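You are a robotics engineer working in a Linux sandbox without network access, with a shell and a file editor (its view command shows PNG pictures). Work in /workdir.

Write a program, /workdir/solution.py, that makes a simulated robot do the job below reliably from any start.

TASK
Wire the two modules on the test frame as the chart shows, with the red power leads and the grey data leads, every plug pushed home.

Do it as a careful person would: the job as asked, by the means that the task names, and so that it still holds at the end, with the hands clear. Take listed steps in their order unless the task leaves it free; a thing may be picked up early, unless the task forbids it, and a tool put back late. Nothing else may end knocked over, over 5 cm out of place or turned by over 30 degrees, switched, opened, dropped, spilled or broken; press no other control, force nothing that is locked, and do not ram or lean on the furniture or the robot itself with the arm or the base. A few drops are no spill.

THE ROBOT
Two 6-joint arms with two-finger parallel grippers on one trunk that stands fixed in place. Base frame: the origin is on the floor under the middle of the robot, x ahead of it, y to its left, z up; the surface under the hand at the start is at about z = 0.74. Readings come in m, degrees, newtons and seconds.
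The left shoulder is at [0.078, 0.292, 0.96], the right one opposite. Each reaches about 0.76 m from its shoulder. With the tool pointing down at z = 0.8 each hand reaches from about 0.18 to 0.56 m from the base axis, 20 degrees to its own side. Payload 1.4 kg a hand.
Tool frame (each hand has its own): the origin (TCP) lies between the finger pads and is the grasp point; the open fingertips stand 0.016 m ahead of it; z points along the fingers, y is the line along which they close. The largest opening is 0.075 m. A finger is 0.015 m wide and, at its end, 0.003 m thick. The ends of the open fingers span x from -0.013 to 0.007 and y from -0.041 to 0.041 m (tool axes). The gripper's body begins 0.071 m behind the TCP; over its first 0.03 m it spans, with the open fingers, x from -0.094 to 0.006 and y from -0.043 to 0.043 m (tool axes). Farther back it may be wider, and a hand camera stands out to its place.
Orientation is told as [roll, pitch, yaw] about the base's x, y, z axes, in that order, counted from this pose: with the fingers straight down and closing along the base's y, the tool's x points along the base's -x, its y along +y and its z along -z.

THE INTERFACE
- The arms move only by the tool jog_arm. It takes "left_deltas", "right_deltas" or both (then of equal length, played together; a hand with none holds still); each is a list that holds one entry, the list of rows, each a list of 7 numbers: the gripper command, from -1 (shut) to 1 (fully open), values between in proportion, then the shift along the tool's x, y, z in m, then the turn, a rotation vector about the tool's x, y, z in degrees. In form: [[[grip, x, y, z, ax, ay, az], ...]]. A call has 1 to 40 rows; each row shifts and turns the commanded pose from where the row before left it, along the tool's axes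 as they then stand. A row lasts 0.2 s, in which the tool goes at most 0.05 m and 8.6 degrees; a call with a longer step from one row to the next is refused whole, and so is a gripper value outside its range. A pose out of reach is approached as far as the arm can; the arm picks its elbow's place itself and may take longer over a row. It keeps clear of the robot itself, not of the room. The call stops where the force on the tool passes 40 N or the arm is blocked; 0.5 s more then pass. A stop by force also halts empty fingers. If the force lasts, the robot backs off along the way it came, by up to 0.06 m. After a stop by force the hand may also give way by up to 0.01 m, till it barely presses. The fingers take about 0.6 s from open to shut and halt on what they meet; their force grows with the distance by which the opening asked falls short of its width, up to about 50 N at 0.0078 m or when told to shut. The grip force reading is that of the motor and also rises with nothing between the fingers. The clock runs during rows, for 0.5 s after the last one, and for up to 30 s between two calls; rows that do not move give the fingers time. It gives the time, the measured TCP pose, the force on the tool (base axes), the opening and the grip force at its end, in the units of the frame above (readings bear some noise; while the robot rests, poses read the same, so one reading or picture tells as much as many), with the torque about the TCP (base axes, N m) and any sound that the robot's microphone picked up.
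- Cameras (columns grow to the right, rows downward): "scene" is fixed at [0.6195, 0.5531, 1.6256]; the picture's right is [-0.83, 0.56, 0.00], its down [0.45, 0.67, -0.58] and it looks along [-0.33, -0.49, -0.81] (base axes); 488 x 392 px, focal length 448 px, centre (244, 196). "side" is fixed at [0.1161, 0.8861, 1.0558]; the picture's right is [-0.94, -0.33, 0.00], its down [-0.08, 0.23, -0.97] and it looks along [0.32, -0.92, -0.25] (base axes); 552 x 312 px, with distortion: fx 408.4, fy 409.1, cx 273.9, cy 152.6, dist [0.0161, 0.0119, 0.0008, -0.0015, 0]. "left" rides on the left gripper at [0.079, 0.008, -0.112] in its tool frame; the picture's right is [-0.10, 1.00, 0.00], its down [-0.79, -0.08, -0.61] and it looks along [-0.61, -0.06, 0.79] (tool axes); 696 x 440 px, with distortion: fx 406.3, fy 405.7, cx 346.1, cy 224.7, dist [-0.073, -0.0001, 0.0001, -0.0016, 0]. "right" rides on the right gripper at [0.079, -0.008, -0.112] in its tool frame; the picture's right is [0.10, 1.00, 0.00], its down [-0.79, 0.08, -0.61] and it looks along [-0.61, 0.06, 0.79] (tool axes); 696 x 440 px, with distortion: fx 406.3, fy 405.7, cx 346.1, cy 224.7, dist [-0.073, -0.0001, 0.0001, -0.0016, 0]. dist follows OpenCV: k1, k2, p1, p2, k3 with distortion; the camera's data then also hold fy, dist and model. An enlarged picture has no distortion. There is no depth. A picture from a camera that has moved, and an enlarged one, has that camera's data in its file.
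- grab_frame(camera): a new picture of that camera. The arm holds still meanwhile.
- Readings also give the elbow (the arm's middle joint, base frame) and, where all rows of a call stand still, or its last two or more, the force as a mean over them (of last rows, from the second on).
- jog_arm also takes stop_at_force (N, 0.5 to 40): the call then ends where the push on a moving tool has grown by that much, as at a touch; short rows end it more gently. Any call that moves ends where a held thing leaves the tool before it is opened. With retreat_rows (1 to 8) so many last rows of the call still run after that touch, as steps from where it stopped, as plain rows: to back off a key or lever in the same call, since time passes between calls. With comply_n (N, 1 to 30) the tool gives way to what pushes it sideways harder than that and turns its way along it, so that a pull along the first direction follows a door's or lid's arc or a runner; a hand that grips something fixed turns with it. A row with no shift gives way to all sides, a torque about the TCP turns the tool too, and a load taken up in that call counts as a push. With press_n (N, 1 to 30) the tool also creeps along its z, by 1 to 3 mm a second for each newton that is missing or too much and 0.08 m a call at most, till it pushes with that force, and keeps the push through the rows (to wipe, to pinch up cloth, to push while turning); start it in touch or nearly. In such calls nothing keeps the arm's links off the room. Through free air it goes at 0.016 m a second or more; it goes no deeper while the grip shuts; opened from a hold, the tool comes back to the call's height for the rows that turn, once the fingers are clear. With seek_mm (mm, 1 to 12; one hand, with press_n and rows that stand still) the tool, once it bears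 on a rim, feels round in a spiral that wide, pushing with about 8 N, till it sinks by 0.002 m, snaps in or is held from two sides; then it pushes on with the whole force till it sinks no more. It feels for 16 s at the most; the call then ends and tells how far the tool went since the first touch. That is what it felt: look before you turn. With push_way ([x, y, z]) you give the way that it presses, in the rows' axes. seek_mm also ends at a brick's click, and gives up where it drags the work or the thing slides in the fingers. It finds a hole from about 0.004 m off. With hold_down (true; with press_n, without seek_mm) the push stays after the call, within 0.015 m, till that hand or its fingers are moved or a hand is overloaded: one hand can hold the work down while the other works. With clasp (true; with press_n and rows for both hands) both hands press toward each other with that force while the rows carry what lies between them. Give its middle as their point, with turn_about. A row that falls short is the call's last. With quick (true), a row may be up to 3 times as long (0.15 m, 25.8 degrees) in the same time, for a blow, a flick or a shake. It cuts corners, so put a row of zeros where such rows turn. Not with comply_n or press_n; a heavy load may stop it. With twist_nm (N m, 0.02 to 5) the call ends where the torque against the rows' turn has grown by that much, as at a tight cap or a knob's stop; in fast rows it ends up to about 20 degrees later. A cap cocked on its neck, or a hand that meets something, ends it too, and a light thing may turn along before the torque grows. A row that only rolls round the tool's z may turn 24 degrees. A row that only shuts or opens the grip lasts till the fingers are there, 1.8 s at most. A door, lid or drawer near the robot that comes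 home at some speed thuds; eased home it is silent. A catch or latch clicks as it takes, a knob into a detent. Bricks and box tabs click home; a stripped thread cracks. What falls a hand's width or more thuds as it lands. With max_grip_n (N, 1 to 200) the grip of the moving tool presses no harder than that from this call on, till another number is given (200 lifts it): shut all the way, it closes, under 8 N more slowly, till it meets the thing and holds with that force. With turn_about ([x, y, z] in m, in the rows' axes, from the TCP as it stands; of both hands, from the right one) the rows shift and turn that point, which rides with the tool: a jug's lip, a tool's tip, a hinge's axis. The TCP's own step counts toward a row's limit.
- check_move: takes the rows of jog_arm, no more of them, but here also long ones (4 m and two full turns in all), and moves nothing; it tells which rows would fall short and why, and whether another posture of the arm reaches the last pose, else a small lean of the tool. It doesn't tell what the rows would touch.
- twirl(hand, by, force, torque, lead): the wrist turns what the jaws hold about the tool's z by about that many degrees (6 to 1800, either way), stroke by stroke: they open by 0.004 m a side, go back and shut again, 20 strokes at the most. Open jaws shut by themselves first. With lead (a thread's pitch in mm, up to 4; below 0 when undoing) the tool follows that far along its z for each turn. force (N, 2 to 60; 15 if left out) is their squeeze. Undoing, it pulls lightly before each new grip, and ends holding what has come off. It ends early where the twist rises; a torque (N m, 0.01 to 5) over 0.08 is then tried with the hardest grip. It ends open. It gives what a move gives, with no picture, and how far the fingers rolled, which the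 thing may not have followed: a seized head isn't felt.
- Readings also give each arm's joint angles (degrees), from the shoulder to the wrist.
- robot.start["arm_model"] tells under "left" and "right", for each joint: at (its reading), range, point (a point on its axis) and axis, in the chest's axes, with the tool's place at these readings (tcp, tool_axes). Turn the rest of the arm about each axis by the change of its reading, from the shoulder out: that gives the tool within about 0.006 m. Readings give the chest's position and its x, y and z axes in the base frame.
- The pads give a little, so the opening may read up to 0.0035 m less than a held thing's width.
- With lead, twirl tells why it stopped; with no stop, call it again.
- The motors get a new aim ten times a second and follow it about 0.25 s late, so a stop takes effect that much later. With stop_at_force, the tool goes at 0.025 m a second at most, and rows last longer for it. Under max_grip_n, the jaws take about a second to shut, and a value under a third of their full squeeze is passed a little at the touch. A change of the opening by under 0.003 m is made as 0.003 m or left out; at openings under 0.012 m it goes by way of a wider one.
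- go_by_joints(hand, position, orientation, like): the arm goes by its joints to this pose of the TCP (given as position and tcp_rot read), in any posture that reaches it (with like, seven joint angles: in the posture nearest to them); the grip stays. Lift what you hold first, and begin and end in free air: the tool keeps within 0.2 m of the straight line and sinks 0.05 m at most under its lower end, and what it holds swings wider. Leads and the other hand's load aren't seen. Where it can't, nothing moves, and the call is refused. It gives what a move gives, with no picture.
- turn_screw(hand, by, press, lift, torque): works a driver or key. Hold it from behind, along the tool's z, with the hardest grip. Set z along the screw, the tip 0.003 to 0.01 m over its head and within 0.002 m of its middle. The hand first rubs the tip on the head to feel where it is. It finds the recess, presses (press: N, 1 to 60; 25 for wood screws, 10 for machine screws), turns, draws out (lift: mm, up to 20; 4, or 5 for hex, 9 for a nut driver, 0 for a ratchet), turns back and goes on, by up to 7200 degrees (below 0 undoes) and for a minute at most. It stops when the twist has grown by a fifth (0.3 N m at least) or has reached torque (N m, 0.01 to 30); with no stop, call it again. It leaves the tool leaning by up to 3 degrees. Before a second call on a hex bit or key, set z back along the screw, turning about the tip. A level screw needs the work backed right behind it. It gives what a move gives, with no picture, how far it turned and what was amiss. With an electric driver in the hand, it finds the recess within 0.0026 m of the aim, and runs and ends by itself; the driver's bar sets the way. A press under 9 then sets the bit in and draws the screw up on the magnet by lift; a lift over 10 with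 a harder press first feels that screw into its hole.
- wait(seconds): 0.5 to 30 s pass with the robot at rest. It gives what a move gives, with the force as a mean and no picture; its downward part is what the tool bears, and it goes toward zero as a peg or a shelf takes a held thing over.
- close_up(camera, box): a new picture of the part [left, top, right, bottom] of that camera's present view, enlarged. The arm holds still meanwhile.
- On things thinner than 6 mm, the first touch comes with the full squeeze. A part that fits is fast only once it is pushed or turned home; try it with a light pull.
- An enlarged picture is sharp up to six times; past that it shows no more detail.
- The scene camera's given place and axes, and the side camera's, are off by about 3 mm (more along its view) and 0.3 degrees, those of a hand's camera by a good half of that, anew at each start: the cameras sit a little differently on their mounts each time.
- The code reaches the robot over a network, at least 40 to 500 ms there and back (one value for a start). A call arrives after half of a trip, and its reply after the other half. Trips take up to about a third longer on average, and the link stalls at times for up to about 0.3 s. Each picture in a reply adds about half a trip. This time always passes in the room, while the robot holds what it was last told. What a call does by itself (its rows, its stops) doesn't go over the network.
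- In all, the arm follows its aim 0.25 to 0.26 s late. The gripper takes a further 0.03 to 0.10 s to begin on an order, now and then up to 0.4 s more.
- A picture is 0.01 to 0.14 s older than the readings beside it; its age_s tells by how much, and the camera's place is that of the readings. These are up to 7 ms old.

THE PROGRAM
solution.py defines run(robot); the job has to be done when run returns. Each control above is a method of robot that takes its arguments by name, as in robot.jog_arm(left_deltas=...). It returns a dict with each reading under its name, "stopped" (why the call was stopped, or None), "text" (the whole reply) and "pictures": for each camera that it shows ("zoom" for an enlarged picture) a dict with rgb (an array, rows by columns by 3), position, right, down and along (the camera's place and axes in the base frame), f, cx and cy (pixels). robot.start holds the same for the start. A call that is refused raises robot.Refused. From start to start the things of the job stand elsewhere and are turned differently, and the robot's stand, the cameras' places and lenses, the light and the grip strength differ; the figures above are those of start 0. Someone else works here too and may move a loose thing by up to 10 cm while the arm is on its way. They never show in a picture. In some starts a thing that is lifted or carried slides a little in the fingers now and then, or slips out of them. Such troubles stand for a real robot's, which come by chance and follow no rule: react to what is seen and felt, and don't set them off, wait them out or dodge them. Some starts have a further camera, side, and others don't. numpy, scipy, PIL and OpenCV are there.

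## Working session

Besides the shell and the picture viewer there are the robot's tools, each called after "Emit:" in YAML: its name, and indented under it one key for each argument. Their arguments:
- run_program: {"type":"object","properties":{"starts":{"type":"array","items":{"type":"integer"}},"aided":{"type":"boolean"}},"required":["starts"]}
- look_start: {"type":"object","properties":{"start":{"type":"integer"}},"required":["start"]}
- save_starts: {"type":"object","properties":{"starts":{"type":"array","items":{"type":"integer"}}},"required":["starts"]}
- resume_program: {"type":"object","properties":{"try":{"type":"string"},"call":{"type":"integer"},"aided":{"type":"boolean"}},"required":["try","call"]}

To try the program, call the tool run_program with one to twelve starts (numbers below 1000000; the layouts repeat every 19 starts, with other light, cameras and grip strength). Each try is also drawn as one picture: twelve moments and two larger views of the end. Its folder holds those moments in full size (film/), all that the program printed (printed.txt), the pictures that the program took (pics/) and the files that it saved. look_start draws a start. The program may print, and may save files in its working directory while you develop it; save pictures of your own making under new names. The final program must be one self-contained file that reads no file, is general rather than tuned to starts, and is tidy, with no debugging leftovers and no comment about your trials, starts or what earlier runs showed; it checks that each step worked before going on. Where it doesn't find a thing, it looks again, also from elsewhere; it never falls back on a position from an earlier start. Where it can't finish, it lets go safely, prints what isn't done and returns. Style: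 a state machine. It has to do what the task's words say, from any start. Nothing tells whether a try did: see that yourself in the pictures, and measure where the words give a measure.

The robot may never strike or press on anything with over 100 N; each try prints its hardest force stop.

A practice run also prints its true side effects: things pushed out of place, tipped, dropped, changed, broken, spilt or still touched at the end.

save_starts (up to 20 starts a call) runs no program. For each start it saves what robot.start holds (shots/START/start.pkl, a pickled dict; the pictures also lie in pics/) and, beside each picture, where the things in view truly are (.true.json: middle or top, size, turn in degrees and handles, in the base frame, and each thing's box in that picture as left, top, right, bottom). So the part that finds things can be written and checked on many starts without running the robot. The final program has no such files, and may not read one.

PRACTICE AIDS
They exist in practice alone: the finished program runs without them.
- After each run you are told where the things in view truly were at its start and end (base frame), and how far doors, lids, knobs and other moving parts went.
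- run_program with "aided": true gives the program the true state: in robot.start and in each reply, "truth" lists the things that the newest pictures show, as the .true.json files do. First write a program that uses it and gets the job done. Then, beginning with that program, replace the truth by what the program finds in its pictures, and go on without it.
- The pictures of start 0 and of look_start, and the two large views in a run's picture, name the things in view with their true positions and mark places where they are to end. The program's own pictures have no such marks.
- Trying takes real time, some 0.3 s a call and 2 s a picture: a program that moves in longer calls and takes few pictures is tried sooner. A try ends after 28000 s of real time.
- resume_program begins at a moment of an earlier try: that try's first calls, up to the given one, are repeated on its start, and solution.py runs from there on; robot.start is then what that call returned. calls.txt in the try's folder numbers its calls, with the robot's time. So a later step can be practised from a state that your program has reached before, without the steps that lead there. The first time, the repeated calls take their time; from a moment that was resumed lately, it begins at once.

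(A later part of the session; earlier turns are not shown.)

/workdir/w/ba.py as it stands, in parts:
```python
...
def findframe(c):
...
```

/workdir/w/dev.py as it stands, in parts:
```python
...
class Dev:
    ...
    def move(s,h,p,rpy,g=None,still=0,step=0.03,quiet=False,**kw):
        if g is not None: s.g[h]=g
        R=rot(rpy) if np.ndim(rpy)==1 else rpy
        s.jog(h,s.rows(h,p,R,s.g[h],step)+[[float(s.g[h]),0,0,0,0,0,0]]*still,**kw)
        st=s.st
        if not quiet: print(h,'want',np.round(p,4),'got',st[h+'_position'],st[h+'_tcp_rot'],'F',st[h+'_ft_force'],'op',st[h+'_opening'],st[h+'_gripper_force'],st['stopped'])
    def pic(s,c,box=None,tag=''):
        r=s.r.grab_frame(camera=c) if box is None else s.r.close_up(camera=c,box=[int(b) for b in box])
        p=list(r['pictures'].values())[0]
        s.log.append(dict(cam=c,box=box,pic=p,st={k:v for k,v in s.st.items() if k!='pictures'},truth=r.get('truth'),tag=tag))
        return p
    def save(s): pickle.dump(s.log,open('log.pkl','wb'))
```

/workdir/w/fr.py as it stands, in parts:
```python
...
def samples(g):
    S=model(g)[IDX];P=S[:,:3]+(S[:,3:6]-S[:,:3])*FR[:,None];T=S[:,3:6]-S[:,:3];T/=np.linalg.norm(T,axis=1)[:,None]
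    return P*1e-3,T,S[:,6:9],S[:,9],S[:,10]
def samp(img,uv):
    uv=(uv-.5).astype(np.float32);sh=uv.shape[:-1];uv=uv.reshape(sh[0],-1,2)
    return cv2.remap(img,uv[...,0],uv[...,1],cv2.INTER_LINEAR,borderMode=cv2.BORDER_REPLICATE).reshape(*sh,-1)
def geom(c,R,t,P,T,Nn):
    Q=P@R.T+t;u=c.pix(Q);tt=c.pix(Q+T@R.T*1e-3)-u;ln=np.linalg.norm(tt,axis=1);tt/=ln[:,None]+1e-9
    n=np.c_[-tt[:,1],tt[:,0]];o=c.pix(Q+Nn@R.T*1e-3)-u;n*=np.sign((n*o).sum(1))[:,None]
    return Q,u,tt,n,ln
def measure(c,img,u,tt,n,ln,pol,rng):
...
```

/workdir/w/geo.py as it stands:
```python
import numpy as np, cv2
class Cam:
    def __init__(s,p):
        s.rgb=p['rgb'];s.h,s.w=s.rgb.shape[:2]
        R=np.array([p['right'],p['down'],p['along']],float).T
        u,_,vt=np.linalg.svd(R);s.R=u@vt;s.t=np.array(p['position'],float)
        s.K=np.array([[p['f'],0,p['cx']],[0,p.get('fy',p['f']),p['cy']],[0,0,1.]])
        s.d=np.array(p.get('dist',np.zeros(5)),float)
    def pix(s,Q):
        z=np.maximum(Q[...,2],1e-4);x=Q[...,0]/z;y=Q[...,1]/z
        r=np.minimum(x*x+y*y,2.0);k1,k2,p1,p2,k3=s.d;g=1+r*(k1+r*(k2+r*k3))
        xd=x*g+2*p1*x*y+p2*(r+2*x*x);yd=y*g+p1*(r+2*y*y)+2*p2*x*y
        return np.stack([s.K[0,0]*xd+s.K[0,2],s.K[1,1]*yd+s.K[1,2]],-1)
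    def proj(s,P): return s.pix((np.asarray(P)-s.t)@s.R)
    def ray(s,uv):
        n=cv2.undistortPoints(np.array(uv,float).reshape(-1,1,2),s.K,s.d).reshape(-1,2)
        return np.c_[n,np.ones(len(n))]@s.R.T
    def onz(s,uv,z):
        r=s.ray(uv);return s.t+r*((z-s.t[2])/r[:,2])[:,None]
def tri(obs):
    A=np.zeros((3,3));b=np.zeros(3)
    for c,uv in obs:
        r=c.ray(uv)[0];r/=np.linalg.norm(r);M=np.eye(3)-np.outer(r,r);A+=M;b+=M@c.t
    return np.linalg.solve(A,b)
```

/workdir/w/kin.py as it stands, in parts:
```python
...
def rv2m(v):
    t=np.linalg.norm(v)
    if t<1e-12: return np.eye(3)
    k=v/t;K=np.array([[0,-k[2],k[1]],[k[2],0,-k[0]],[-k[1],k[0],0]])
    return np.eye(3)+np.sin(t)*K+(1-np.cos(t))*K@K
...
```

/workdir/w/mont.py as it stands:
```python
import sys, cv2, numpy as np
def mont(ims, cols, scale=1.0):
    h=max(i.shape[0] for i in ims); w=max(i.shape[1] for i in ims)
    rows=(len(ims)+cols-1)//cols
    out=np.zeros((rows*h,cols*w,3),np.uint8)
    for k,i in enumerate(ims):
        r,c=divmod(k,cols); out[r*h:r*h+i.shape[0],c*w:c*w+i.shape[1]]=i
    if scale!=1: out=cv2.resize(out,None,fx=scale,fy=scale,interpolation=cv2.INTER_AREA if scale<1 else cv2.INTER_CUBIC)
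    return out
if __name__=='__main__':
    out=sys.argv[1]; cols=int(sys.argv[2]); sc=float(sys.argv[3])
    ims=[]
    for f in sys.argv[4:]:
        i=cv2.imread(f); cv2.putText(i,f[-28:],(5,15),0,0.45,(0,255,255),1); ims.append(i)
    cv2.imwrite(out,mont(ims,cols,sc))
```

```bash
cd /workdir/w; cat > cal.py <<'E'
from ba import *
obs,g=pickle.load(open('obs2.pkl','rb'))
np.set_printoptions(precision=1,suppress=True,linewidth=200,formatter={'float':'{:6.1f}'.format})
for s,F in ((0,(.371,.036,.74)),(9,(.32,-.006,.74))):
  st=pickle.load(open(f'../shots/{s}/start.pkl','rb'))
  for h in('left','right'):
    a=Arm(st,h);print(s,h)
    for o in obs:
        if o['s']!=s or o['e']['cam']!=h: continue
        c=Cam(o['e']['pic']);Rt=o['R'].T;tt=np.array(F)-Rt@o['t']
        q=np.array(o['e']['st'][h+'_joint angles'])[[0,1,3,4,5,6]];x,Q,P,A=a.fk(q)
        dR=Rt@c.R.T;w=Rot.from_matrix(dR).as_rotvec();xt=tt+dR@(x-c.t)
        J=np.vstack([np.cross(A,x-P).T,A.T]);dq=np.degrees(np.linalg.solve(J,np.r_[xt-x,w]))
        print('%3.0f'%o['info']['w'].sum(),q.round(),'tcp',(xt-x)*1e3,'rot',np.degrees(w),'dq',dq)
E
python3 cal.py
```

```text
0 left
140 [  28.0   28.0   79.0   82.0   85.0   27.0] tcp [  -0.0  -10.8   -3.5] rot [  -1.1   -4.9   -3.6] dq [   2.5   -3.0    3.6   -5.4    1.4   -0.8]
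104 [  35.0   43.0   67.0   82.0   82.0   34.0] tcp [  -1.0  -12.7   -5.8] rot [  -1.8   -4.8   -3.6] dq [   2.5   -2.6    3.9   -6.1    1.5   -0.8]
116 [  38.0   62.0   43.0   87.0   81.0   37.0] tcp [  -0.6  -11.2   -6.5] rot [  -2.1   -4.9   -3.4] dq [   2.0   -4.5    8.1   -8.6    1.6   -1.2]
105 [  27.0   58.0   53.0   83.0   83.0   27.0] tcp [   0.1   -9.6   -5.8] rot [  -1.4   -4.8   -3.5] dq [   1.9   -4.1    7.2   -7.7    1.3   -1.3]
 55 [  21.0   44.0   80.0   75.0   93.0   -8.0] tcp [   2.1  -10.6   -7.5] rot [  -1.6   -4.3   -3.6] dq [   2.1   -2.9    4.5   -6.3    0.6   -1.3]
134 [   4.0   22.0  102.0   65.0   70.0    4.0] tcp [   1.5   -3.5   -5.3] rot [   0.4   -5.8   -3.2] dq [   1.6   -3.6    4.2   -5.8    1.1   -1.6]
109 [  37.0   22.0   98.0   68.0   93.0  -22.0] tcp [   0.4  -16.8   -3.4] rot [  -2.1   -4.1   -3.5] dq [   3.2   -2.0    2.3   -4.8    0.9   -0.2]
103 [  19.0   24.0   93.0   63.0   90.0   59.0] tcp [  -1.4   -7.8    0.8] rot [   0.1   -4.5   -3.5] dq [   2.1   -3.3    3.9   -4.9    1.6   -1.4]
 88 [  41.0   39.0   70.0   56.0  103.0   40.0] tcp [  -1.9  -14.0    5.8] rot [  -0.4   -3.4   -3.0] dq [   2.1   -1.4    1.4   -3.2    1.6   -1.4]
 78 [  40.0   24.0  105.0   23.0  112.0   34.0] tcp [  -3.4  -13.1    9.7] rot [   0.4   -3.4   -2.5] dq [   2.5   -1.6    1.2   -2.5    2.2   -1.2]
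 73 [  44.0   22.0  121.0   -4.0  122.0   32.0] tcp [  -5.0  -11.0   12.9] rot [   0.7   -3.6   -1.6] dq [   2.6   -1.7    1.2   -2.3    2.9   -1.4]
 52 [  53.0   35.0   98.0   11.0  128.0   40.0] tcp [  -7.7  -13.1   10.9] rot [   0.4   -3.5   -1.8] dq [   2.6   -1.0    1.0   -2.7    2.9   -1.4]
101 [  58.0   21.0  118.0    8.0  131.0   45.0] tcp [  -7.6  -13.3   10.8] rot [   0.1   -3.1   -2.0] dq [   2.9   -0.9    0.2   -1.5    2.7   -0.9]
 96 [  48.0    8.0  135.0    6.0  130.0   46.0] tcp [  -5.4  -12.1   11.1] rot [   0.4   -3.3   -1.8] dq [   3.4   -1.4    0.4   -0.9    3.2   -0.1]
 58 [  32.0   12.0  129.0   -5.0  102.0   13.0] tcp [  -1.7   -9.9   14.3] rot [   1.0   -3.5   -1.6] dq [   2.5   -2.1    0.7   -1.2    2.6   -1.2]
141 [  28.0   28.0   78.0   82.0   86.0   28.0] tcp [  -0.3  -11.2   -3.8] rot [  -1.2   -4.8   -3.7] dq [   2.6   -2.9    3.7   -5.5    1.4   -0.9]
0 right
141 [  28.0   28.0   78.0   82.0   85.0   27.0] tcp [   0.4    5.0   -3.9] rot [   3.2   -2.4    0.2] dq [  -0.0   -2.8    4.2   -5.0   -1.7   -0.6]
101 [  35.0   43.0   68.0   81.0   81.0   34.0] tcp [   1.2    3.9   -5.2] rot [   3.5   -2.0   -0.1] dq [  -0.3   -2.8    5.1   -5.8   -1.6   -0.6]
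106 [  38.0   62.0   43.0   88.0   81.0   37.0] tcp [   2.2    2.6   -5.2] rot [   3.4   -1.8   -0.1] dq [  -0.4   -4.5    9.0   -7.9   -1.5   -0.7]
101 [  27.0   59.0   51.0   84.0   83.0   27.0] tcp [   2.5    2.6   -4.5] rot [   3.2   -2.2   -0.1] dq [  -0.4   -3.5    6.8   -6.6   -1.7   -0.8]
 22 [  21.0   44.0   81.0   75.0   93.0   -8.0] tcp [  -5.1   -2.4   12.2] rot [   0.8   -4.9   -0.1] dq [   0.3   -7.1    7.1   -4.9    0.9    0.7]
152 [   4.0   21.0  103.0   65.0   70.0    4.0] tcp [   2.4    2.5   -1.3] rot [   2.5   -3.9    0.2] dq [  -0.5   -2.7    3.3   -4.3   -2.1   -1.1]
 66 [  38.0   22.0   99.0   68.0   94.0  -22.0] tcp [  -5.4    7.7  -11.8] rot [   4.1   -2.5    0.3] dq [   0.8   -3.3    5.9   -7.0   -1.8    0.3]
 62 [  19.0   24.0   93.0   63.0   90.0   59.0] tcp [   0.3    1.7    0.5] rot [   2.5   -2.4    0.7] dq [  -0.5   -2.5    3.5   -4.0   -1.6   -1.2]
 92 [  41.0   39.0   70.0   56.0  103.0   40.0] tcp [  -1.1    3.9   -0.0] rot [   2.4   -0.7    1.3] dq [  -0.1   -2.0    3.6   -4.0   -1.7   -1.0]
 78 [  40.0   24.0  105.0   23.0  112.0   34.0] tcp [  -1.8    3.2    2.5] rot [   1.8   -0.6    1.6] dq [  -0.1   -1.5    2.0   -2.5   -1.7   -1.1]
 72 [  44.0   21.0  121.0   -3.0  122.0   32.0] tcp [  -2.2    0.8    3.6] rot [   1.3   -1.1    1.8] dq [  -0.1   -1.7    2.7   -3.5   -1.3   -1.5]
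 90 [  53.0   35.0   98.0   11.0  128.0   40.0] tcp [  -2.2    1.5    0.5] rot [   1.3   -0.6    1.8] dq [   0.0   -1.4    3.0   -4.0   -1.3   -1.7]
124 [  58.0   20.0  119.0    8.0  130.0   46.0] tcp [  -2.8    1.6   -0.1] rot [   1.3   -0.3    1.6] dq [   0.1   -1.1    2.2   -3.1   -1.2   -1.3]
 78 [  49.0    7.0  136.0    6.0  131.0   47.0] tcp [  -3.5    2.6    1.3] rot [   1.5   -0.5    1.5] dq [   0.3   -1.6    2.1   -2.5   -1.2   -1.0]
 76 [  33.0   13.0  128.0   -5.0  103.0   13.0] tcp [  -1.9    2.3    6.8] rot [   1.4   -1.2    2.0] dq [  -0.2   -1.9    1.7   -1.9   -1.9   -1.3]
142 [  28.0   29.0   78.0   82.0   86.0   27.0] tcp [   0.3    5.1   -4.4] rot [   3.2   -2.3    0.3] dq [  -0.0   -2.7    4.2   -5.0   -1.7   -0.6]
9 left
150 [  28.0   28.0   78.0   82.0   85.0   28.0] tcp [  -2.3    9.9    5.3] rot [   1.2    2.0   -1.0] dq [  -0.9    0.8   -1.7    3.4    0.4   -1.9]
133 [  35.0   43.0   68.0   81.0   81.0   34.0] tcp [  -0.2   11.6    5.5] rot [   1.7    1.8   -0.9] dq [  -1.0    1.0   -2.1    3.9    0.7   -1.8]
112 [  38.0   62.0   43.0   83.0   81.0   37.0] tcp [   1.3   14.7    3.7] rot [   1.8    1.6   -0.7] dq [  -1.2    1.1   -2.3    3.9    0.7   -1.9]
 89 [  27.0   58.0   52.0   84.0   84.0   27.0] tcp [   0.0   11.3    6.2] rot [   1.2    2.1   -0.7] dq [  -1.1    1.6   -3.6    4.6    0.5   -1.7]
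 10 [  21.0   43.0   80.0   80.0   93.0   -8.0] tcp [  19.8   -9.1   -2.4] rot [  -7.9   -2.5   -5.7] dq [  -0.4   -0.7   -1.7   -3.3   -3.4   -8.2]
151 [   4.0   21.0  102.0   65.0   70.0    3.0] tcp [  -3.0    7.1    5.5] rot [  -0.2    2.0   -0.8] dq [  -1.1    1.1   -2.0    3.7   -0.0   -2.1]
 67 [  38.0   22.0   99.0   68.0   94.0  -22.0] tcp [   2.5   13.9    3.0] rot [   1.0    2.5   -0.9] dq [  -2.2    0.7   -0.9    2.6   -0.2   -3.3]
 48 [  19.0   25.0   93.0   63.0   90.0   58.0] tcp [  -6.2    6.3    2.7] rot [   1.0    2.0   -1.1] dq [  -0.4    0.4   -1.0    2.8    0.2   -1.5]
 72 [  41.0   38.0   71.0   55.0  103.0   40.0] tcp [  -2.2   14.9   -2.2] rot [   2.7    3.1   -0.9] dq [  -1.2    1.3   -2.2    4.5   -0.5   -2.2]
 28 [  40.0   24.0  105.0   23.0  111.0   34.0] tcp [  -1.5   12.0  -12.7] rot [   5.2    0.3    1.2] dq [   0.5    2.1   -0.4    1.8    4.2   -0.3]
 19 [  44.0   22.0  121.0   -2.0  122.0   32.0] tcp [  15.9   14.7  -12.2] rot [   4.5   12.4    2.3] dq [  -5.0    5.5  -13.9   21.2   -5.8    1.6]
 17 [  53.0   35.0   98.0   10.0  128.0   40.0] tcp [   1.8   15.1  -10.4] rot [   5.2    3.8    3.2] dq [  -0.9    3.0   -5.8   10.6    1.4    2.3]
 45 [  58.0   20.0  119.0    9.0  131.0   46.0] tcp [   4.1   17.0   -8.1] rot [   5.0    2.9    1.3] dq [  -1.7    1.8   -2.6    6.2   -0.0   -0.6]
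 43 [  49.0    7.0  135.0    6.0  131.0   47.0] tcp [  -0.0   14.5   -6.9] rot [   3.5    3.0   -0.9] dq [  -2.0    0.5   -0.3    2.2   -1.4   -3.3]
 11 [  33.0   13.0  129.0   -6.0  102.0   13.0] tcp [  24.4    5.6  -19.4] rot [   3.9    1.5    1.5] dq [  -1.6    7.5   -6.0    1.5    1.7   -1.9]
151 [  28.0   29.0   77.0   83.0   85.0   27.0] tcp [  -2.8    9.6    5.6] rot [   1.3    1.9   -1.0] dq [  -0.8    0.7   -1.6    3.4    0.5   -1.7]
9 right
167 [  28.0   28.0   77.0   83.0   85.0   28.0] tcp [  -2.1   -3.3   -2.3] rot [  -1.8    1.1   -0.2] dq [   0.1    0.9   -0.5    1.3    1.0    0.5]
126 [  35.0   43.0   69.0   81.0   82.0   34.0] tcp [  -0.5   -5.3   -2.5] rot [  -2.1    0.9   -0.1] dq [  -0.2    1.2   -1.0    1.7    1.1    0.3]
106 [  38.0   62.0   43.0   86.0   81.0   37.0] tcp [   0.6   -6.6   -3.3] rot [  -2.2    0.8   -0.3] dq [  -0.3    1.8   -2.3    2.5    1.2    0.2]
 98 [  27.0   59.0   51.0   85.0   83.0   27.0] tcp [  -1.0   -4.3   -0.8] rot [  -1.9    1.2   -0.3] dq [  -0.1    1.7   -2.4    2.6    1.1    0.5]
 60 [  21.0   44.0   81.0   75.0   93.0   -8.0] tcp [   0.4   -1.7    1.1] rot [  -1.7    1.8   -0.0] dq [   0.1    2.2   -2.8    3.0    0.9    0.4]
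160 [   4.0   21.0  102.0   65.0   70.0    4.0] tcp [  -2.4    0.2   -1.7] rot [  -0.9    1.6   -0.2] dq [   0.4    0.9   -0.6    1.1    0.7    0.7]
 76 [  38.0   22.0   99.0   68.0   94.0  -22.0] tcp [   0.7   -5.2   -1.9] rot [  -2.0    0.8   -0.4] dq [  -0.3    1.4   -0.7    1.3    1.0    0.2]
 48 [  19.0   24.0   93.0   63.0   90.0   59.0] tcp [  -1.4   -1.1   -1.8] rot [  -1.5    3.1   -0.2] dq [   0.1    2.8   -3.4    4.0    0.4    0.2]
 71 [  41.0   39.0   70.0   55.0  103.0   39.0] tcp [  -0.9   -6.4   -6.9] rot [  -2.2    2.1   -0.3] dq [  -0.4    2.2   -2.5    3.3    0.2   -0.2]
 56 [  40.0   24.0  104.0   24.0  111.0   34.0] tcp [  -2.7   -5.1   -8.5] rot [  -2.1    1.1   -0.2] dq [   0.1    1.2   -0.2    1.1    0.9   -0.2]
 25 [  44.0   22.0  121.0   -3.0  122.0   32.0] tcp [   0.4   -4.4   -9.9] rot [  -4.3    1.5   -4.2] dq [   1.1    3.5   -4.5    6.7    5.0    3.1]
 11 [  53.0   35.0   98.0   11.0  128.0   40.0] tcp [   9.5   -5.3  -12.1] rot [  -4.9    7.3   -0.4] dq [  -2.3    5.1  -10.6   13.8   -3.4    0.2]
 87 [  58.0   20.0  119.0    9.0  130.0   45.0] tcp [   3.1   -8.8  -10.0] rot [  -2.6    0.9   -0.3] dq [  -0.9    1.5   -0.2    0.6    0.2   -1.1]
 52 [  48.0    8.0  135.0    5.0  131.0   47.0] tcp [   1.0   -6.4   -8.3] rot [  -2.2    1.2   -0.0] dq [  -0.7    1.6   -0.2    0.2    0.1   -1.2]
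 35 [  33.0   13.0  129.0   -6.0  102.0   13.0] tcp [  10.5    8.6  -21.8] rot [  -0.1   -1.7    1.9] dq [   0.2    5.2    0.7   -7.7   -0.5   -2.0]
169 [  28.0   29.0   77.0   83.0   86.0   27.0] tcp [  -2.4   -2.9   -2.3] rot [  -1.8    1.1   -0.0] dq [   0.2    0.9   -0.5    1.3    1.1    0.4]
```

```bash
cd /workdir/w; cat > cal2.py <<'E'
from ba import *
obs,g=pickle.load(open('obs2.pkl','rb'))
np.set_printoptions(precision=1,suppress=True,linewidth=200,formatter={'float':'{:5.1f}'.format})
P0,_,_,_,W=samples(g)
def sk(v): return np.array([[0,-v[2],v[1]],[v[2],0,-v[0]],[-v[1],v[0],0]])
for s,F in ((0,(.371,.036,.74)),(4,(.424,-.012,.74)),(9,(.32,-.006,.74))):
  st=pickle.load(open(f'../shots/{s}/start.pkl','rb'))
  for h in('left','right'):
    a=Arm(st,h);D=[]
    for o in obs:
        if o['s']!=s or o['e']['cam']!=h or o['info']['w'].sum()<60: continue
        c=Cam(o['e']['pic']);q=np.array(o['e']['st'][h+'_joint angles'])[[0,1,3,4,5,6]]
        x,Q,_,_=a.fk(q);D.append((c,q,Q.T@c.R,Q.T@(c.t-x),o))
    def res(p,c,q,Rc,tc,o):
        x,Q,P,A=a.fk(q);com=x+Q@[-.045,0,-.11]
        tq=np.array([np.cross(com-P[i],[0,0,-1])@A[i] for i in range(6)])
        tq[1]+=np.cross(P[2]-P[1],[0,0,-1])@A[1]*1.0+np.cross(P[3]-P[1],[0,0,-1])@A[1]*.5;tq[2]+=.7*np.cross(P[3]-P[2],[0,0,-1])@A[2]
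        x,Q,_,_=a.fk(q+p[:6]+p[12:18]*tq*5+p[21:27]*(q-a.at)/60)
        x=x+p[6:9]*1e-3+Q@p[9:12]*1e-3;Rw=Q@rv2m(np.radians(p[18:21]))@Rc;tw=x+Q@tc
        B=rv2m(np.radians(p[27:30]))
        f=o['info'];k=f['w']>.2;u=c.pix(((P0[k]@B.T)+F-tw)@Rw)
        return ((f['tgt'][k]-u)*f['n'][k]).sum(1)*np.sqrt(f['w'][k])/np.sqrt(f['w'].sum()),Rw,tw,x
    from scipy.optimize import least_squares
    for name,sig in (('off+base',[3]*6+[10]*3+[0]*21),('+tool',[3]*6+[10]*3+[5]*3+[0]*6+[.2]*3+[0]*9),('+sag',[3]*6+[10]*3+[5]*3+[0,2,2,2,2,2]+[.2]*3+[0]*9),('+gain',[3]*6+[10]*3+[5]*3+[0,2,2,2,2,2]+[.2]*3+[1]*6+[0]*3),('+baserot',[3]*6+[10]*3+[5]*3+[0,2,2,2,2,2]+[.2]*3+[0]*6+[1,1,0])):
        sig=np.array(sig,float);k=sig>0
        def full(z): p=np.zeros(30);p[k]=z*sig[k];return p
        r=least_squares(lambda z:np.r_[np.concatenate([res(full(z),*d)[0] for d in D])*3,z],np.zeros(k.sum()))
        p=full(r.x);e=[np.linalg.norm(res(p,*d)[0]) for d in D]
        print(s,h,name,len(D),'rms px %.2f'%np.sqrt(np.mean(np.square(e))),p[k] if name in('+sag','+tool') else '')
E
python3 cal2.py
```

```text
0 left off+base 13 rms px 1.59 
0 left +tool 13 rms px 0.95 [  0.2   0.8   0.4  -4.7   0.9  -3.3 -15.5  -7.1   6.6  -2.0   1.0  -2.6  -0.1  -0.3   0.0]
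0 left +sag 13 rms px 0.74 [ -0.0   0.3  -0.3  -4.7   0.8  -3.5 -15.4  -8.3   7.5  -1.2   0.3  -0.6   0.1   0.5  -0.0   2.1   0.1  -0.1  -0.5   0.0]
0 left +gain 13 rms px 0.67 
0 left +baserot 13 rms px 0.64 
0 right off+base 15 rms px 1.55 
0 right +tool 15 rms px 1.12 [ -0.6   0.8   1.3  -3.9  -2.8  -1.5  -4.9  -4.5   8.1  -2.3   0.8  -1.6   0.0  -0.3  -0.0]
0 right +sag 15 rms px 1.02 [ -0.7  -0.5   1.6  -3.7  -2.8  -1.6  -3.3  -3.5   7.3  -1.6   1.3   0.9   0.1   0.1   0.3   2.6   0.0   0.0  -0.5   0.0]
0 right +gain 15 rms px 0.91 
0 right +baserot 15 rms px 0.61 
4 left off+base 11 rms px 1.80 
4 left +tool 11 rms px 1.55 [ -0.7   1.2   0.5  -5.1  -1.5   0.5 -12.4  -2.1  10.1   1.7   1.2  -3.0   0.0  -0.1  -0.0]
4 left +sag 11 rms px 1.49 [ -1.0   0.3   0.3  -4.9  -1.4   0.3 -12.3  -4.3   8.1   1.7  -0.2  -3.0   0.1   0.3  -0.2   1.9   0.1   0.1  -0.2  -0.0]
4 left +gain 11 rms px 1.36 
4 left +baserot 11 rms px 1.26 
4 right off+base 12 rms px 1.96 
4 right +tool 12 rms px 1.17 [ -0.3   1.2   0.6  -2.0  -2.0  -0.8   0.2  -5.4   6.6   3.5   0.2  -3.6   0.2  -0.4  -0.0]
4 right +sag 12 rms px 1.07 [ -0.4  -0.5   0.7  -1.5  -1.9  -0.9   0.9  -3.7   0.4   2.9   1.1  -3.8   0.2   0.1   0.1   0.4  -0.0   0.3  -0.4  -0.0]
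4 right +gain 12 rms px 0.99 
4 right +baserot 12 rms px 0.62 
9 left off+base 8 rms px 2.17 
9 left +tool 8 rms px 0.76 [ -0.5   0.7   0.8   2.0  -0.6  -1.6  11.8   2.5  -0.1   2.9   1.5  -8.1  -0.1  -0.1   0.0]
9 left +sag 8 rms px 0.64 [ -0.5  -1.8   1.5   2.6  -0.6  -1.6  14.3   2.0  -5.0   3.1   0.5  -6.6   0.3  -0.2   0.3   2.2   0.0  -0.1  -0.1   0.0]
9 left +gain 8 rms px 0.62 
9 left +baserot 8 rms px 0.43 
9 right off+base 9 rms px 1.54 
9 right +tool 9 rms px 0.96 [  0.2   1.0   0.5   1.5   0.2   0.3   9.6   1.1   0.2   0.4  -2.1  -3.2   0.1  -0.1   0.0]
9 right +sag 9 rms px 0.77 [  0.1  -0.1   0.2   1.7   0.2   0.2  10.6   1.5  -0.2   1.1  -1.2  -0.8   0.1   0.3   0.6   1.7   0.1   0.1  -0.1   0.0]
9 right +gain 9 rms px 0.69 
9 right +baserot 9 rms px 0.53 
```

```bash
cd /workdir; cat > solution.py <<'E'
import sys; sys.path.insert(0,'/workdir/w')
from dev import *
from geo import *
def box(c,P,half):
    u,v=c.proj(np.array(P));z=(np.array(P)-c.t)@c.R[:,2];w=c.K[0,0]*half/z;h=w*c.h/c.w
    u=np.clip(u,w,c.w-w);v=np.clip(v,h,c.h-h)
    return [u-w,v-h,u+w,v+h]
def run(robot):
    d=Dev(robot)
    def mv(*a,**k): d.move(*a,quiet=True,still=1,**k)
    mv('right',[.28,-.36,.98],[0,0,0]);mv('left',[.28,.36,.98],[0,0,0])
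    for h,P in (('left',np.array([.299,.346,.746])),('right',np.array([.266,-.19,.746]))):
        for off,r in (([0,0,.05],[0,0,0]),([0.02,0,.045],[0,38,0]),([0,0,.05],[0,20,60]),([0,0,.05],[0,20,-60]),([0,0,.06],[0,-25,0])):
            if h=='right' and r[1]==38: off=[0.01,0,.06];r=[0,30,0]
            mv(h,P+off,r);c=Cam(d.pic(h,tag='plug'));d.pic(h,box(c,P,.055),tag='plug')
        mv(h,[.28,.36*np.sign(P[1]),.95],[0,0,0])
    mv('left',[.36,.11,.83],[0,10,0]);c=Cam(d.pic('left'));d.pic('left',box(c,[.371,.111,.78],.04))
    mv('left',[.36,-.03,.83],[0,5,0]);c=Cam(d.pic('left'));d.pic('left',box(c,[.371,-.033,.774],.04))
    mv('left',[.3,.36,.86],[0,0,0])
    c=Cam(d.pic('side'));d.pic('side',box(c,[.3,.36,.93],.22))
    for g in (0.2,-0.3,-1):
        mv('left',[.3,.36,.80],[0,0,0],g=g);mv('left',[.3,.36,.80],[0,0,0],g=g);d.pic('left',tag='fing');d.pic('left',[230,90,462,237],tag='fing');print(d.st['left_opening'])
    d.save()
E
```

```text
(no output)
```

Emit:
run_program:
  starts: [0]

```text
start 0: the program ran to its end; ended at 63 s after 55 calls; force stops 0; side effects: none; picture: runs/004_start0/film.png
truly, at the start (base frame, m): red power lead middle [0.411, 0.375, 0.743]; power plug middle [0.296, 0.388, 0.746], turned -86.0 degrees; power plug middle [0.299, 0.346, 0.746], turned -86.0 degrees; red power lead middle [0.39, 0.228, 0.743]; power plug middle [0.293, 0.249, 0.746], turned -116.0 degrees; power plug middle [0.274, 0.212, 0.746], turned -116.0 degrees; grey data lead middle [0.495, -0.204, 0.743]; data plug middle [0.387, -0.182, 0.746], turned -99.0 degrees; data plug middle [0.381, -0.223, 0.746], turned -99.0 degrees; grey data lead middle [0.336, -0.208, 0.744]; data plug middle [0.247, -0.153, 0.746], turned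 -64.0 degrees; data plug middle [0.266, -0.19, 0.746], turned -64.0 degrees; wiring chart middle [0.71, -0.032, 0.873], turned -102.0 degrees
truly, at the end (base frame, m): red power lead middle [0.411, 0.375, 0.743]; power plug middle [0.296, 0.388, 0.746], turned -86.0 degrees; power plug middle [0.299, 0.346, 0.746], turned -86.0 degrees; red power lead middle [0.39, 0.228, 0.743]; power plug middle [0.293, 0.249, 0.746], turned -116.0 degrees; power plug middle [0.274, 0.212, 0.746], turned -116.0 degrees; grey data lead middle [0.495, -0.204, 0.743]; data plug middle [0.387, -0.182, 0.746], turned -99.0 degrees; data plug middle [0.381, -0.223, 0.746], turned -99.0 degrees; grey data lead middle [0.336, -0.208, 0.744]; data plug middle [0.247, -0.153, 0.746], turned -64.0 degrees; data plug middle [0.266, -0.19, 0.746], turned -64.0 degrees; relay middle [0.355, 0.545, 0.752], turned -89.0 degrees; hub board middle [0.435, 0.625, 0.75], turned -87.0 degrees; power supply middle [0.525, 0.625, 0.755], turned -87.0 degrees
0.045
0.026
0.0
```

```bash
cd /workdir; python3 -c "
import pickle,cv2,sys,glob
sys.path.insert(0,'w')
from mont import mont
L=pickle.load(open(sorted(glob.glob('runs/*/log.pkl'))[-1],'rb'))
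ims=[L[i]['pic']['rgb'][:,:,::-1].copy() for i in (3,9,13,15,21,23,25,29)]
cv2.imwrite('w/a.png',mont(ims,2))
print(len(L))
"
```

```text
32
```

View /workdir/w/a.png

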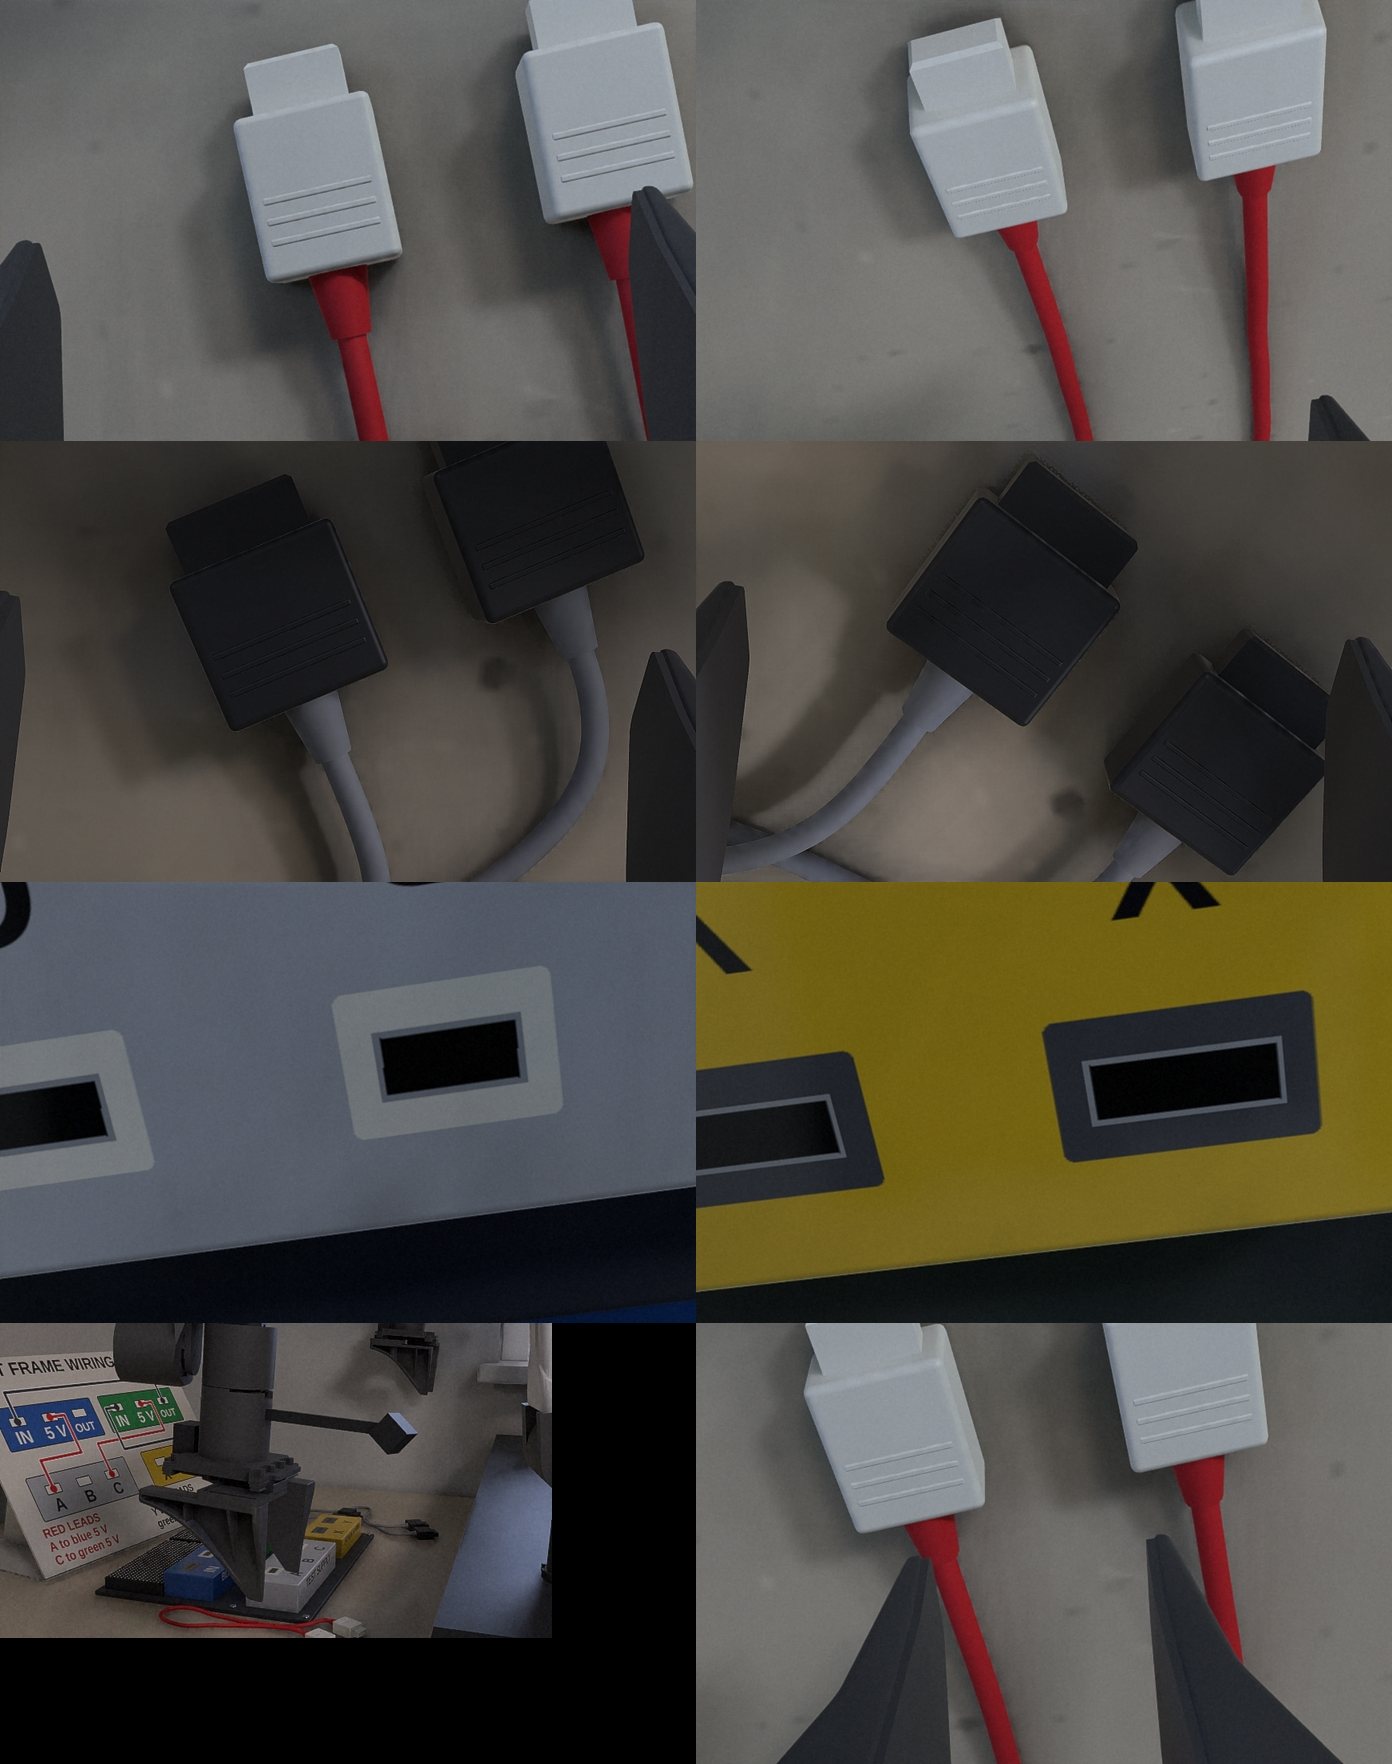

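```bash
cd /workdir/w; cat > pl.py <<'E'
from fr import *
from mont import mont
import itertools
# plug frame: z = nose direction, y = width, x = thickness; origin at body centre
D0={'power':dict(w=10,t=6.5,l=12,r=1.2,nw=7,nt=3.5,nl=10),'data':dict(w=13,t=6.5,l=12,r=1.2,nw=10,nt=3,nl=10)}
def silh(d,eye,n=8):
    out=[]
    boxes=[(np.zeros(3),np.array([d['t'],d['w'],d['l']]),d['r']),(np.array([0,0,d['l']+d['nl']/2-2]),np.array([d['nt'],d['nw'],d['nl']/2+2]),.3)]
    for bi,(c,h,r) in enumerate(boxes):
        hi=h-r
        for a in range(3):
            b,e=(a+1)%3,(a+2)%3
            for sb,se in itertools.product((-1,1),(-1,1)):
                p=np.zeros((n,3));p[:,a]=((np.arange(n)+.5)/n*2-1)*(hi[a]-.7);p[:,b]=sb*hi[b];p[:,e]=se*hi[e];p+=c
                v=p-eye;T=np.eye(3)[a];m=np.cross(v,T);m/=np.linalg.norm(m,axis=1)[:,None];m*=np.sign(m[:,b]*sb+m[:,e]*se)[:,None]
                vis=(m[:,b]*sb>=0)&(m[:,e]*se>=0);p=p+m*r
                c2,h2,_=boxes[1-bi];v=p-eye;t0=(c2-h2-.3-eye)/v;t1=(c2+h2+.3-eye)/v
                vis&=np.minimum(t0,t1).max(1)>np.maximum(t0,t1).min(1)
                vis&=~((p[:,2]<-d['l']+r*1.5)&(abs(p[:,1])<5.5))
                out.append(np.c_[p*1e-3,np.tile(T,(n,1)),m,vis])
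    return np.vstack(out)
def pfit(c,img,R,t,d,pol,ranges,Rp=None):
    for rng in ranges:
        S=silh(d,-R.T@t*1e3);P,T,Nn,vis=S[:,:3],S[:,3:6],S[:,6:9],S[:,9]>0
        Q,u,tt,n,ln=geom(c,R,t,P,T,Nn);off,ok,b=measure(c,img,u,tt,n,ln*.5,np.full(len(u),pol),rng);ok&=vis
        tgt=u+off[:,None]*n
        for it in range(4):
            Q=P@R.T+t;u2=c.pix(Q);r=((tgt-u2)*n).sum(1);cen=t
            gq=np.stack([((c.pix(Q+e*1e-5)-u2)*n).sum(1)/1e-5 for e in np.eye(3)],1)
            J=np.c_[np.cross(Q-cen,gq),gq];w=ok/(1+(r/max(.7,rng/3))**2)**2
            up=c.R[2];e=np.cross(R[:,0],up);Pm=(np.eye(3)-np.outer(up,up))*1e4
            H=J.T@(J*w[:,None])+np.diag([30]*3+[3000]*3);H[:3,:3]+=Pm;bb=J.T@(w*r);bb[:3]+=Pm@e
            x=np.linalg.solve(H,bb);dR=rv2m(x[:3]);R=dR@R;t=t+x[3:]
    return R,t,dict(ok=ok,tgt=tgt,n=n,r=r,w=w,u=u,vis=vis)
if __name__=='__main__':
  L=pickle.load(open('/workdir/runs/004_start0/log.pkl','rb'));ims=[]
  for kind,idx,P,yaw in(('power',(1,3,5,7,9),[.299,.346,.7465],4),('data',(11,13,15,17,19),[.266,-.19,.7465],26)):
    d=dict(D0[kind]);pol=-1 if kind=='power' else 1;O=[]
    for i in idx:
        c=Cam(L[i]['pic']);img=cv2.GaussianBlur(c.rgb.astype(np.float32),(0,0),1)
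        best=(-1e9,)
        G=np.dstack([cv2.Sobel(cv2.GaussianBlur(np.log(img.mean(2)+8),(0,0),4),-1,*k) for k in((1,0),(0,1))])
        sh=np.stack(np.meshgrid(np.arange(-150,151,4),np.arange(-150,151,4)),-1).reshape(-1,2)
        for a in np.radians(yaw+np.arange(-8,9,2)):
          for dz in(-.012,-.006,0,.006):
            z=-np.array([np.cos(a),np.sin(a),0]);x=np.array([0,0,1.]);R=c.R.T@np.c_[x,np.cross(z,x),z];t=c.R.T@(np.array(P)-c.t);t*=1+dz/t[2]
            S=silh(d,-R.T@t*1e3);S=S[S[:,9]>0];Q,u,tt,n,ln=geom(c,R,t,S[:,:3],S[:,3:6],S[:,6:9])
            uv=np.round(u[None]+sh[:,None]).astype(int);v=G[np.clip(uv[...,1],0,c.h-1),np.clip(uv[...,0],0,c.w-1)]
            s=((v*n).sum(2)*pol).mean(1);j=s.argmax()
            if s[j]>best[0]: best=(s[j],R,t+np.r_[sh[j]/c.K[0,0]*t[2],0])
        R,t,f=pfit(c,img*2,*best[1:],d,pol,(14,10,8,6));O.append([c,img,R,t])
    keys=['l','r','nw','nt','nl']
    for it in range(8):
        H=np.eye(5)*3;b=np.zeros(5)
        for o in O:
            c,img,R,t=o;R,t,f=pfit(c,img*2,R,t,d,pol,(7,5) if it<4 else (4,3));o[2:]=R,t
            eye=-R.T@t*1e3;P0=silh(d,eye)[:,:3];Q=P0@R.T+t;u=c.pix(Q);n=f['n'];r=((f['tgt']-u)*n).sum(1)
            gq=np.stack([((c.pix(Q+e*1e-5)-u)*n).sum(1)/1e-5 for e in np.eye(3)],1);sw=np.sqrt(f['w'])[:,None]
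            Jp=np.c_[np.cross(Q-t,gq)@c.R[2],gq]*sw;Jg=np.stack([(((silh({**d,k:d[k]+.1},eye)[:,:3]-P0)*10@R.T)*gq).sum(1) for k in keys],1)*sw;r=r*sw[:,0]
            Pr=np.linalg.pinv(Jp);Jg-=Jp@(Pr@Jg);r-=Jp@(Pr@r);H+=Jg.T@Jg;b+=Jg.T@r
            if it==7:
                im=np.clip(c.rgb[:,:,::-1]*1.5,0,255).astype(np.uint8).copy()
                for p,w in zip(u[f['vis']],f['w'][f['vis']]): cv2.circle(im,tuple(map(int,p)),2,(0,255,0) if w>.3 else (0,0,255),-1)
                ims.append(im);print(np.round(c.R@t+c.t,4),f['vis'].sum(),f['w'].sum().round())
        for k,x in zip(keys,np.linalg.solve(H,b)): d[k]+=x
    print(kind,{k:round(float(v),2) for k,v in d.items()})
  cv2.imwrite('a.png',mont(ims,4,.5))
E
python3 pl.py
```

```text
[0.2948 0.3406 0.7436] 59 34.0
[0.296  0.343  0.7611] 61 36.0
[0.2995 0.337  0.7556] 62 30.0
[0.2898 0.3506 0.749 ] 62 35.0
[0.2974 0.3382 0.7365] 56 30.0
power {'w': 10.0, 't': 6.5, 'l': 11.77, 'r': 0.67, 'nw': 7.02, 'nt': 4.04, 'nl': 10.05}
[ 0.2661 -0.2008  0.7388] 62 33.0
[ 0.2616 -0.2012  0.7462] 40 26.0
[ 0.2693 -0.2005  0.7457] 63 32.0
[ 0.2605 -0.1982  0.7354] 64 41.0
[ 0.2691 -0.2016  0.7387] 57 7.0
data {'w': 13.0, 't': 6.5, 'l': 12.33, 'r': 0.63, 'nw': 10.4, 'nt': 2.57, 'nl': 9.81}
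```

View /workdir/w/a.png

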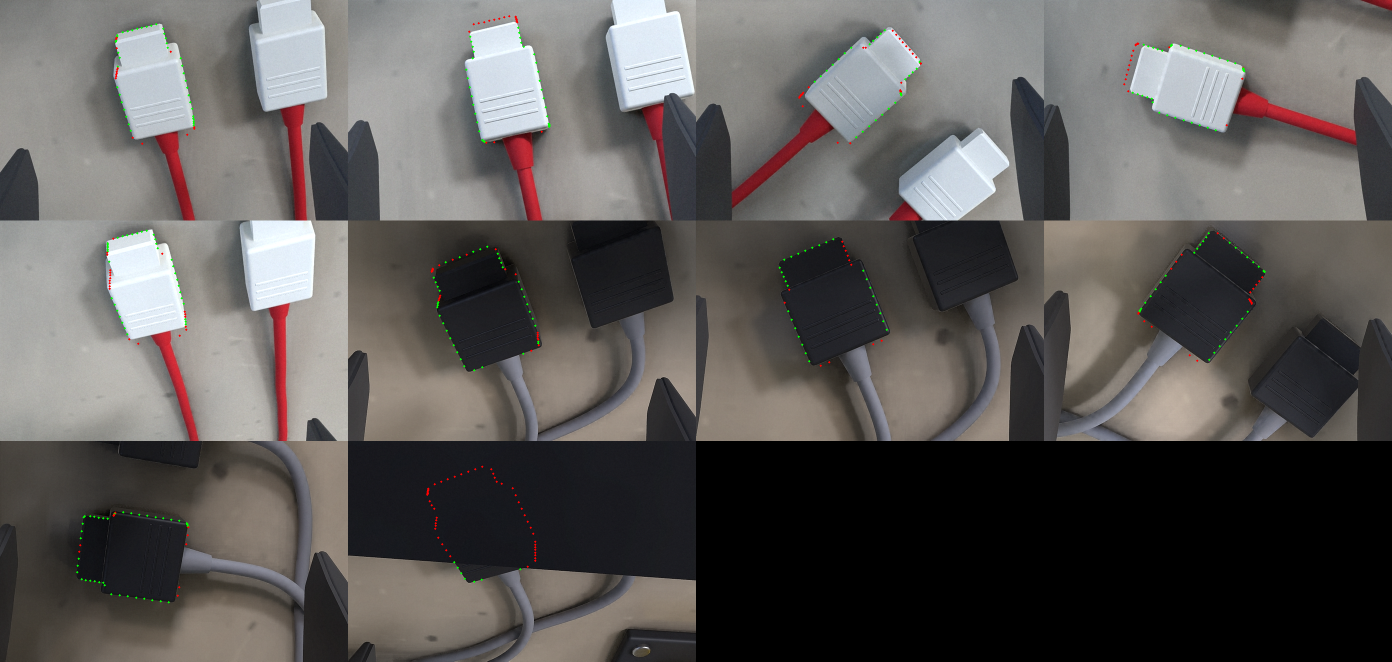

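```bash
cd /workdir/w; sed -i 's/nt=3.5,nl=10/nt=3.3,nl=8/; s/nt=3,nl=10/nt=2.8,nl=8/; s/def silh(d,eye,n=8)/def silh(d,eye,n=16)/; s/(11,13,15,17,19)/(11,13,15,17)/' pl.py; python3 pl.py; cat > t1.py <<'E'
from ba import *
ims=[]
for s in range(19):
    st=pickle.load(open(f'../shots/{s}/start.pkl','rb'));c=Cam(st['pictures']['scene']);x,y,a=findframe(c)
    print(s,'%.3f %.3f %d'%(x,y,a),'scene',c.t.round(2),'side',np.round(st['pictures']['side']['position'],2))
    if s in(0,2,3,4,12,16):
      for z in(.74,.85):
        X,Y=np.meshgrid(np.arange(.85,-.15,-.002),np.arange(.7,-.7,-.002),indexing='ij')
        uv=c.proj(np.dstack([X,Y,0*X+z]));im=samp(c.rgb[:,:,::-1].copy(),uv);im[(uv[...,0]<0)|(uv[...,0]>c.w)|(uv[...,1]<0)|(uv[...,1]>c.h)]=0
        im=np.clip(im*1.5,0,255).astype(np.uint8)
        for xx in(.1,.15,.2,.6): cv2.line(im,(0,int((.85-xx)/.002)),(700,int((.85-xx)/.002)),(0,255,255))
        if s in(0,2,4): ims.append(im)
cv2.imwrite('b.png',mont(ims,2,.9))
E
python3 t1.py
```

```text
[0.2916 0.3405 0.7461] 114 80.0
[0.2959 0.3431 0.7621] 116 91.0
[0.297  0.3369 0.755 ] 120 82.0
[0.2899 0.3508 0.7502] 120 92.0
[0.2932 0.3383 0.7391] 107 71.0
power {'w': 10.0, 't': 6.5, 'l': 11.98, 'r': 1.41, 'nw': 7.05, 'nt': 3.32, 'nl': 7.72}
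[ 0.2663 -0.2007  0.7385] 128 68.0
[ 0.2607 -0.2012  0.752 ] 88 75.0
[ 0.268  -0.2013  0.7505] 134 107.0
[ 0.2592 -0.1974  0.7393] 135 54.0
data {'w': 13.0, 't': 6.5, 'l': 11.9, 'r': -0.08, 'nw': 10.19, 'nt': 3.19, 'nl': 8.69}
0 0.374 0.046 2 scene [0.62 0.55 1.63] side [0.12 0.89 1.06]
1 0.322 0.036 2 scene [0.65 0.16 1.79] side [-0.05  0.86  1.13]
2 0.372 -0.060 2 scene [0.56 0.61 1.48] side [0.07 0.76 1.08]
3 0.324 0.014 2 scene [0.49 0.69 1.47] side [0.11 1.13 1.33]
4 0.426 -0.008 2 scene [0.73 0.42 1.64] side [0.22 0.81 1.13]
5 0.328 -0.002 -2 scene [0.64 0.83 1.12] side [-0.04  0.77  1.12]
6 0.408 -0.040 4 scene [0.1  0.62 1.41] side [0.31 1.18 1.12]
7 0.304 -0.110 4 scene [ 0.01 -0.01  1.48] side [0.19 0.79 1.07]
8 0.330 0.048 2 scene [0.59 0.72 1.47] side [-0.07  0.81  1.12]
9 0.310 -0.008 2 scene [ 0.17 -0.1   1.78] side [0.54 0.83 1.08]
10 0.362 0.006 2 scene [0.18 0.77 1.36] side [0.76 1.17 1.3 ]
11 0.374 0.056 -2 scene [0.25 0.71 1.45] side [ 0.61 -0.09  1.76]
12 0.384 -0.058 2 scene [0.75 0.39 1.61] side [0.14 0.73 1.24]
13 0.424 0.008 2 scene [0.59 0.79 1.39] side [-0.11  1.03  1.4 ]
14 0.376 0.006 2 scene [0.66 0.53 1.55] side [0.29 0.83 1.05]
15 0.402 0.068 -2 scene [0.1  0.67 1.36] side [0.16 0.1  1.73]
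16 0.380 -0.094 2 scene [0.7  0.52 1.43] side [-0.01  0.6   1.2 ]
17 0.330 0.054 2 scene [0.71 0.61 1.53] side [0.08 0.84 1.26]
18 0.404 -0.022 8 scene [0.13 0.77 1.07] side [ 0.71 -0.07  1.79]
```

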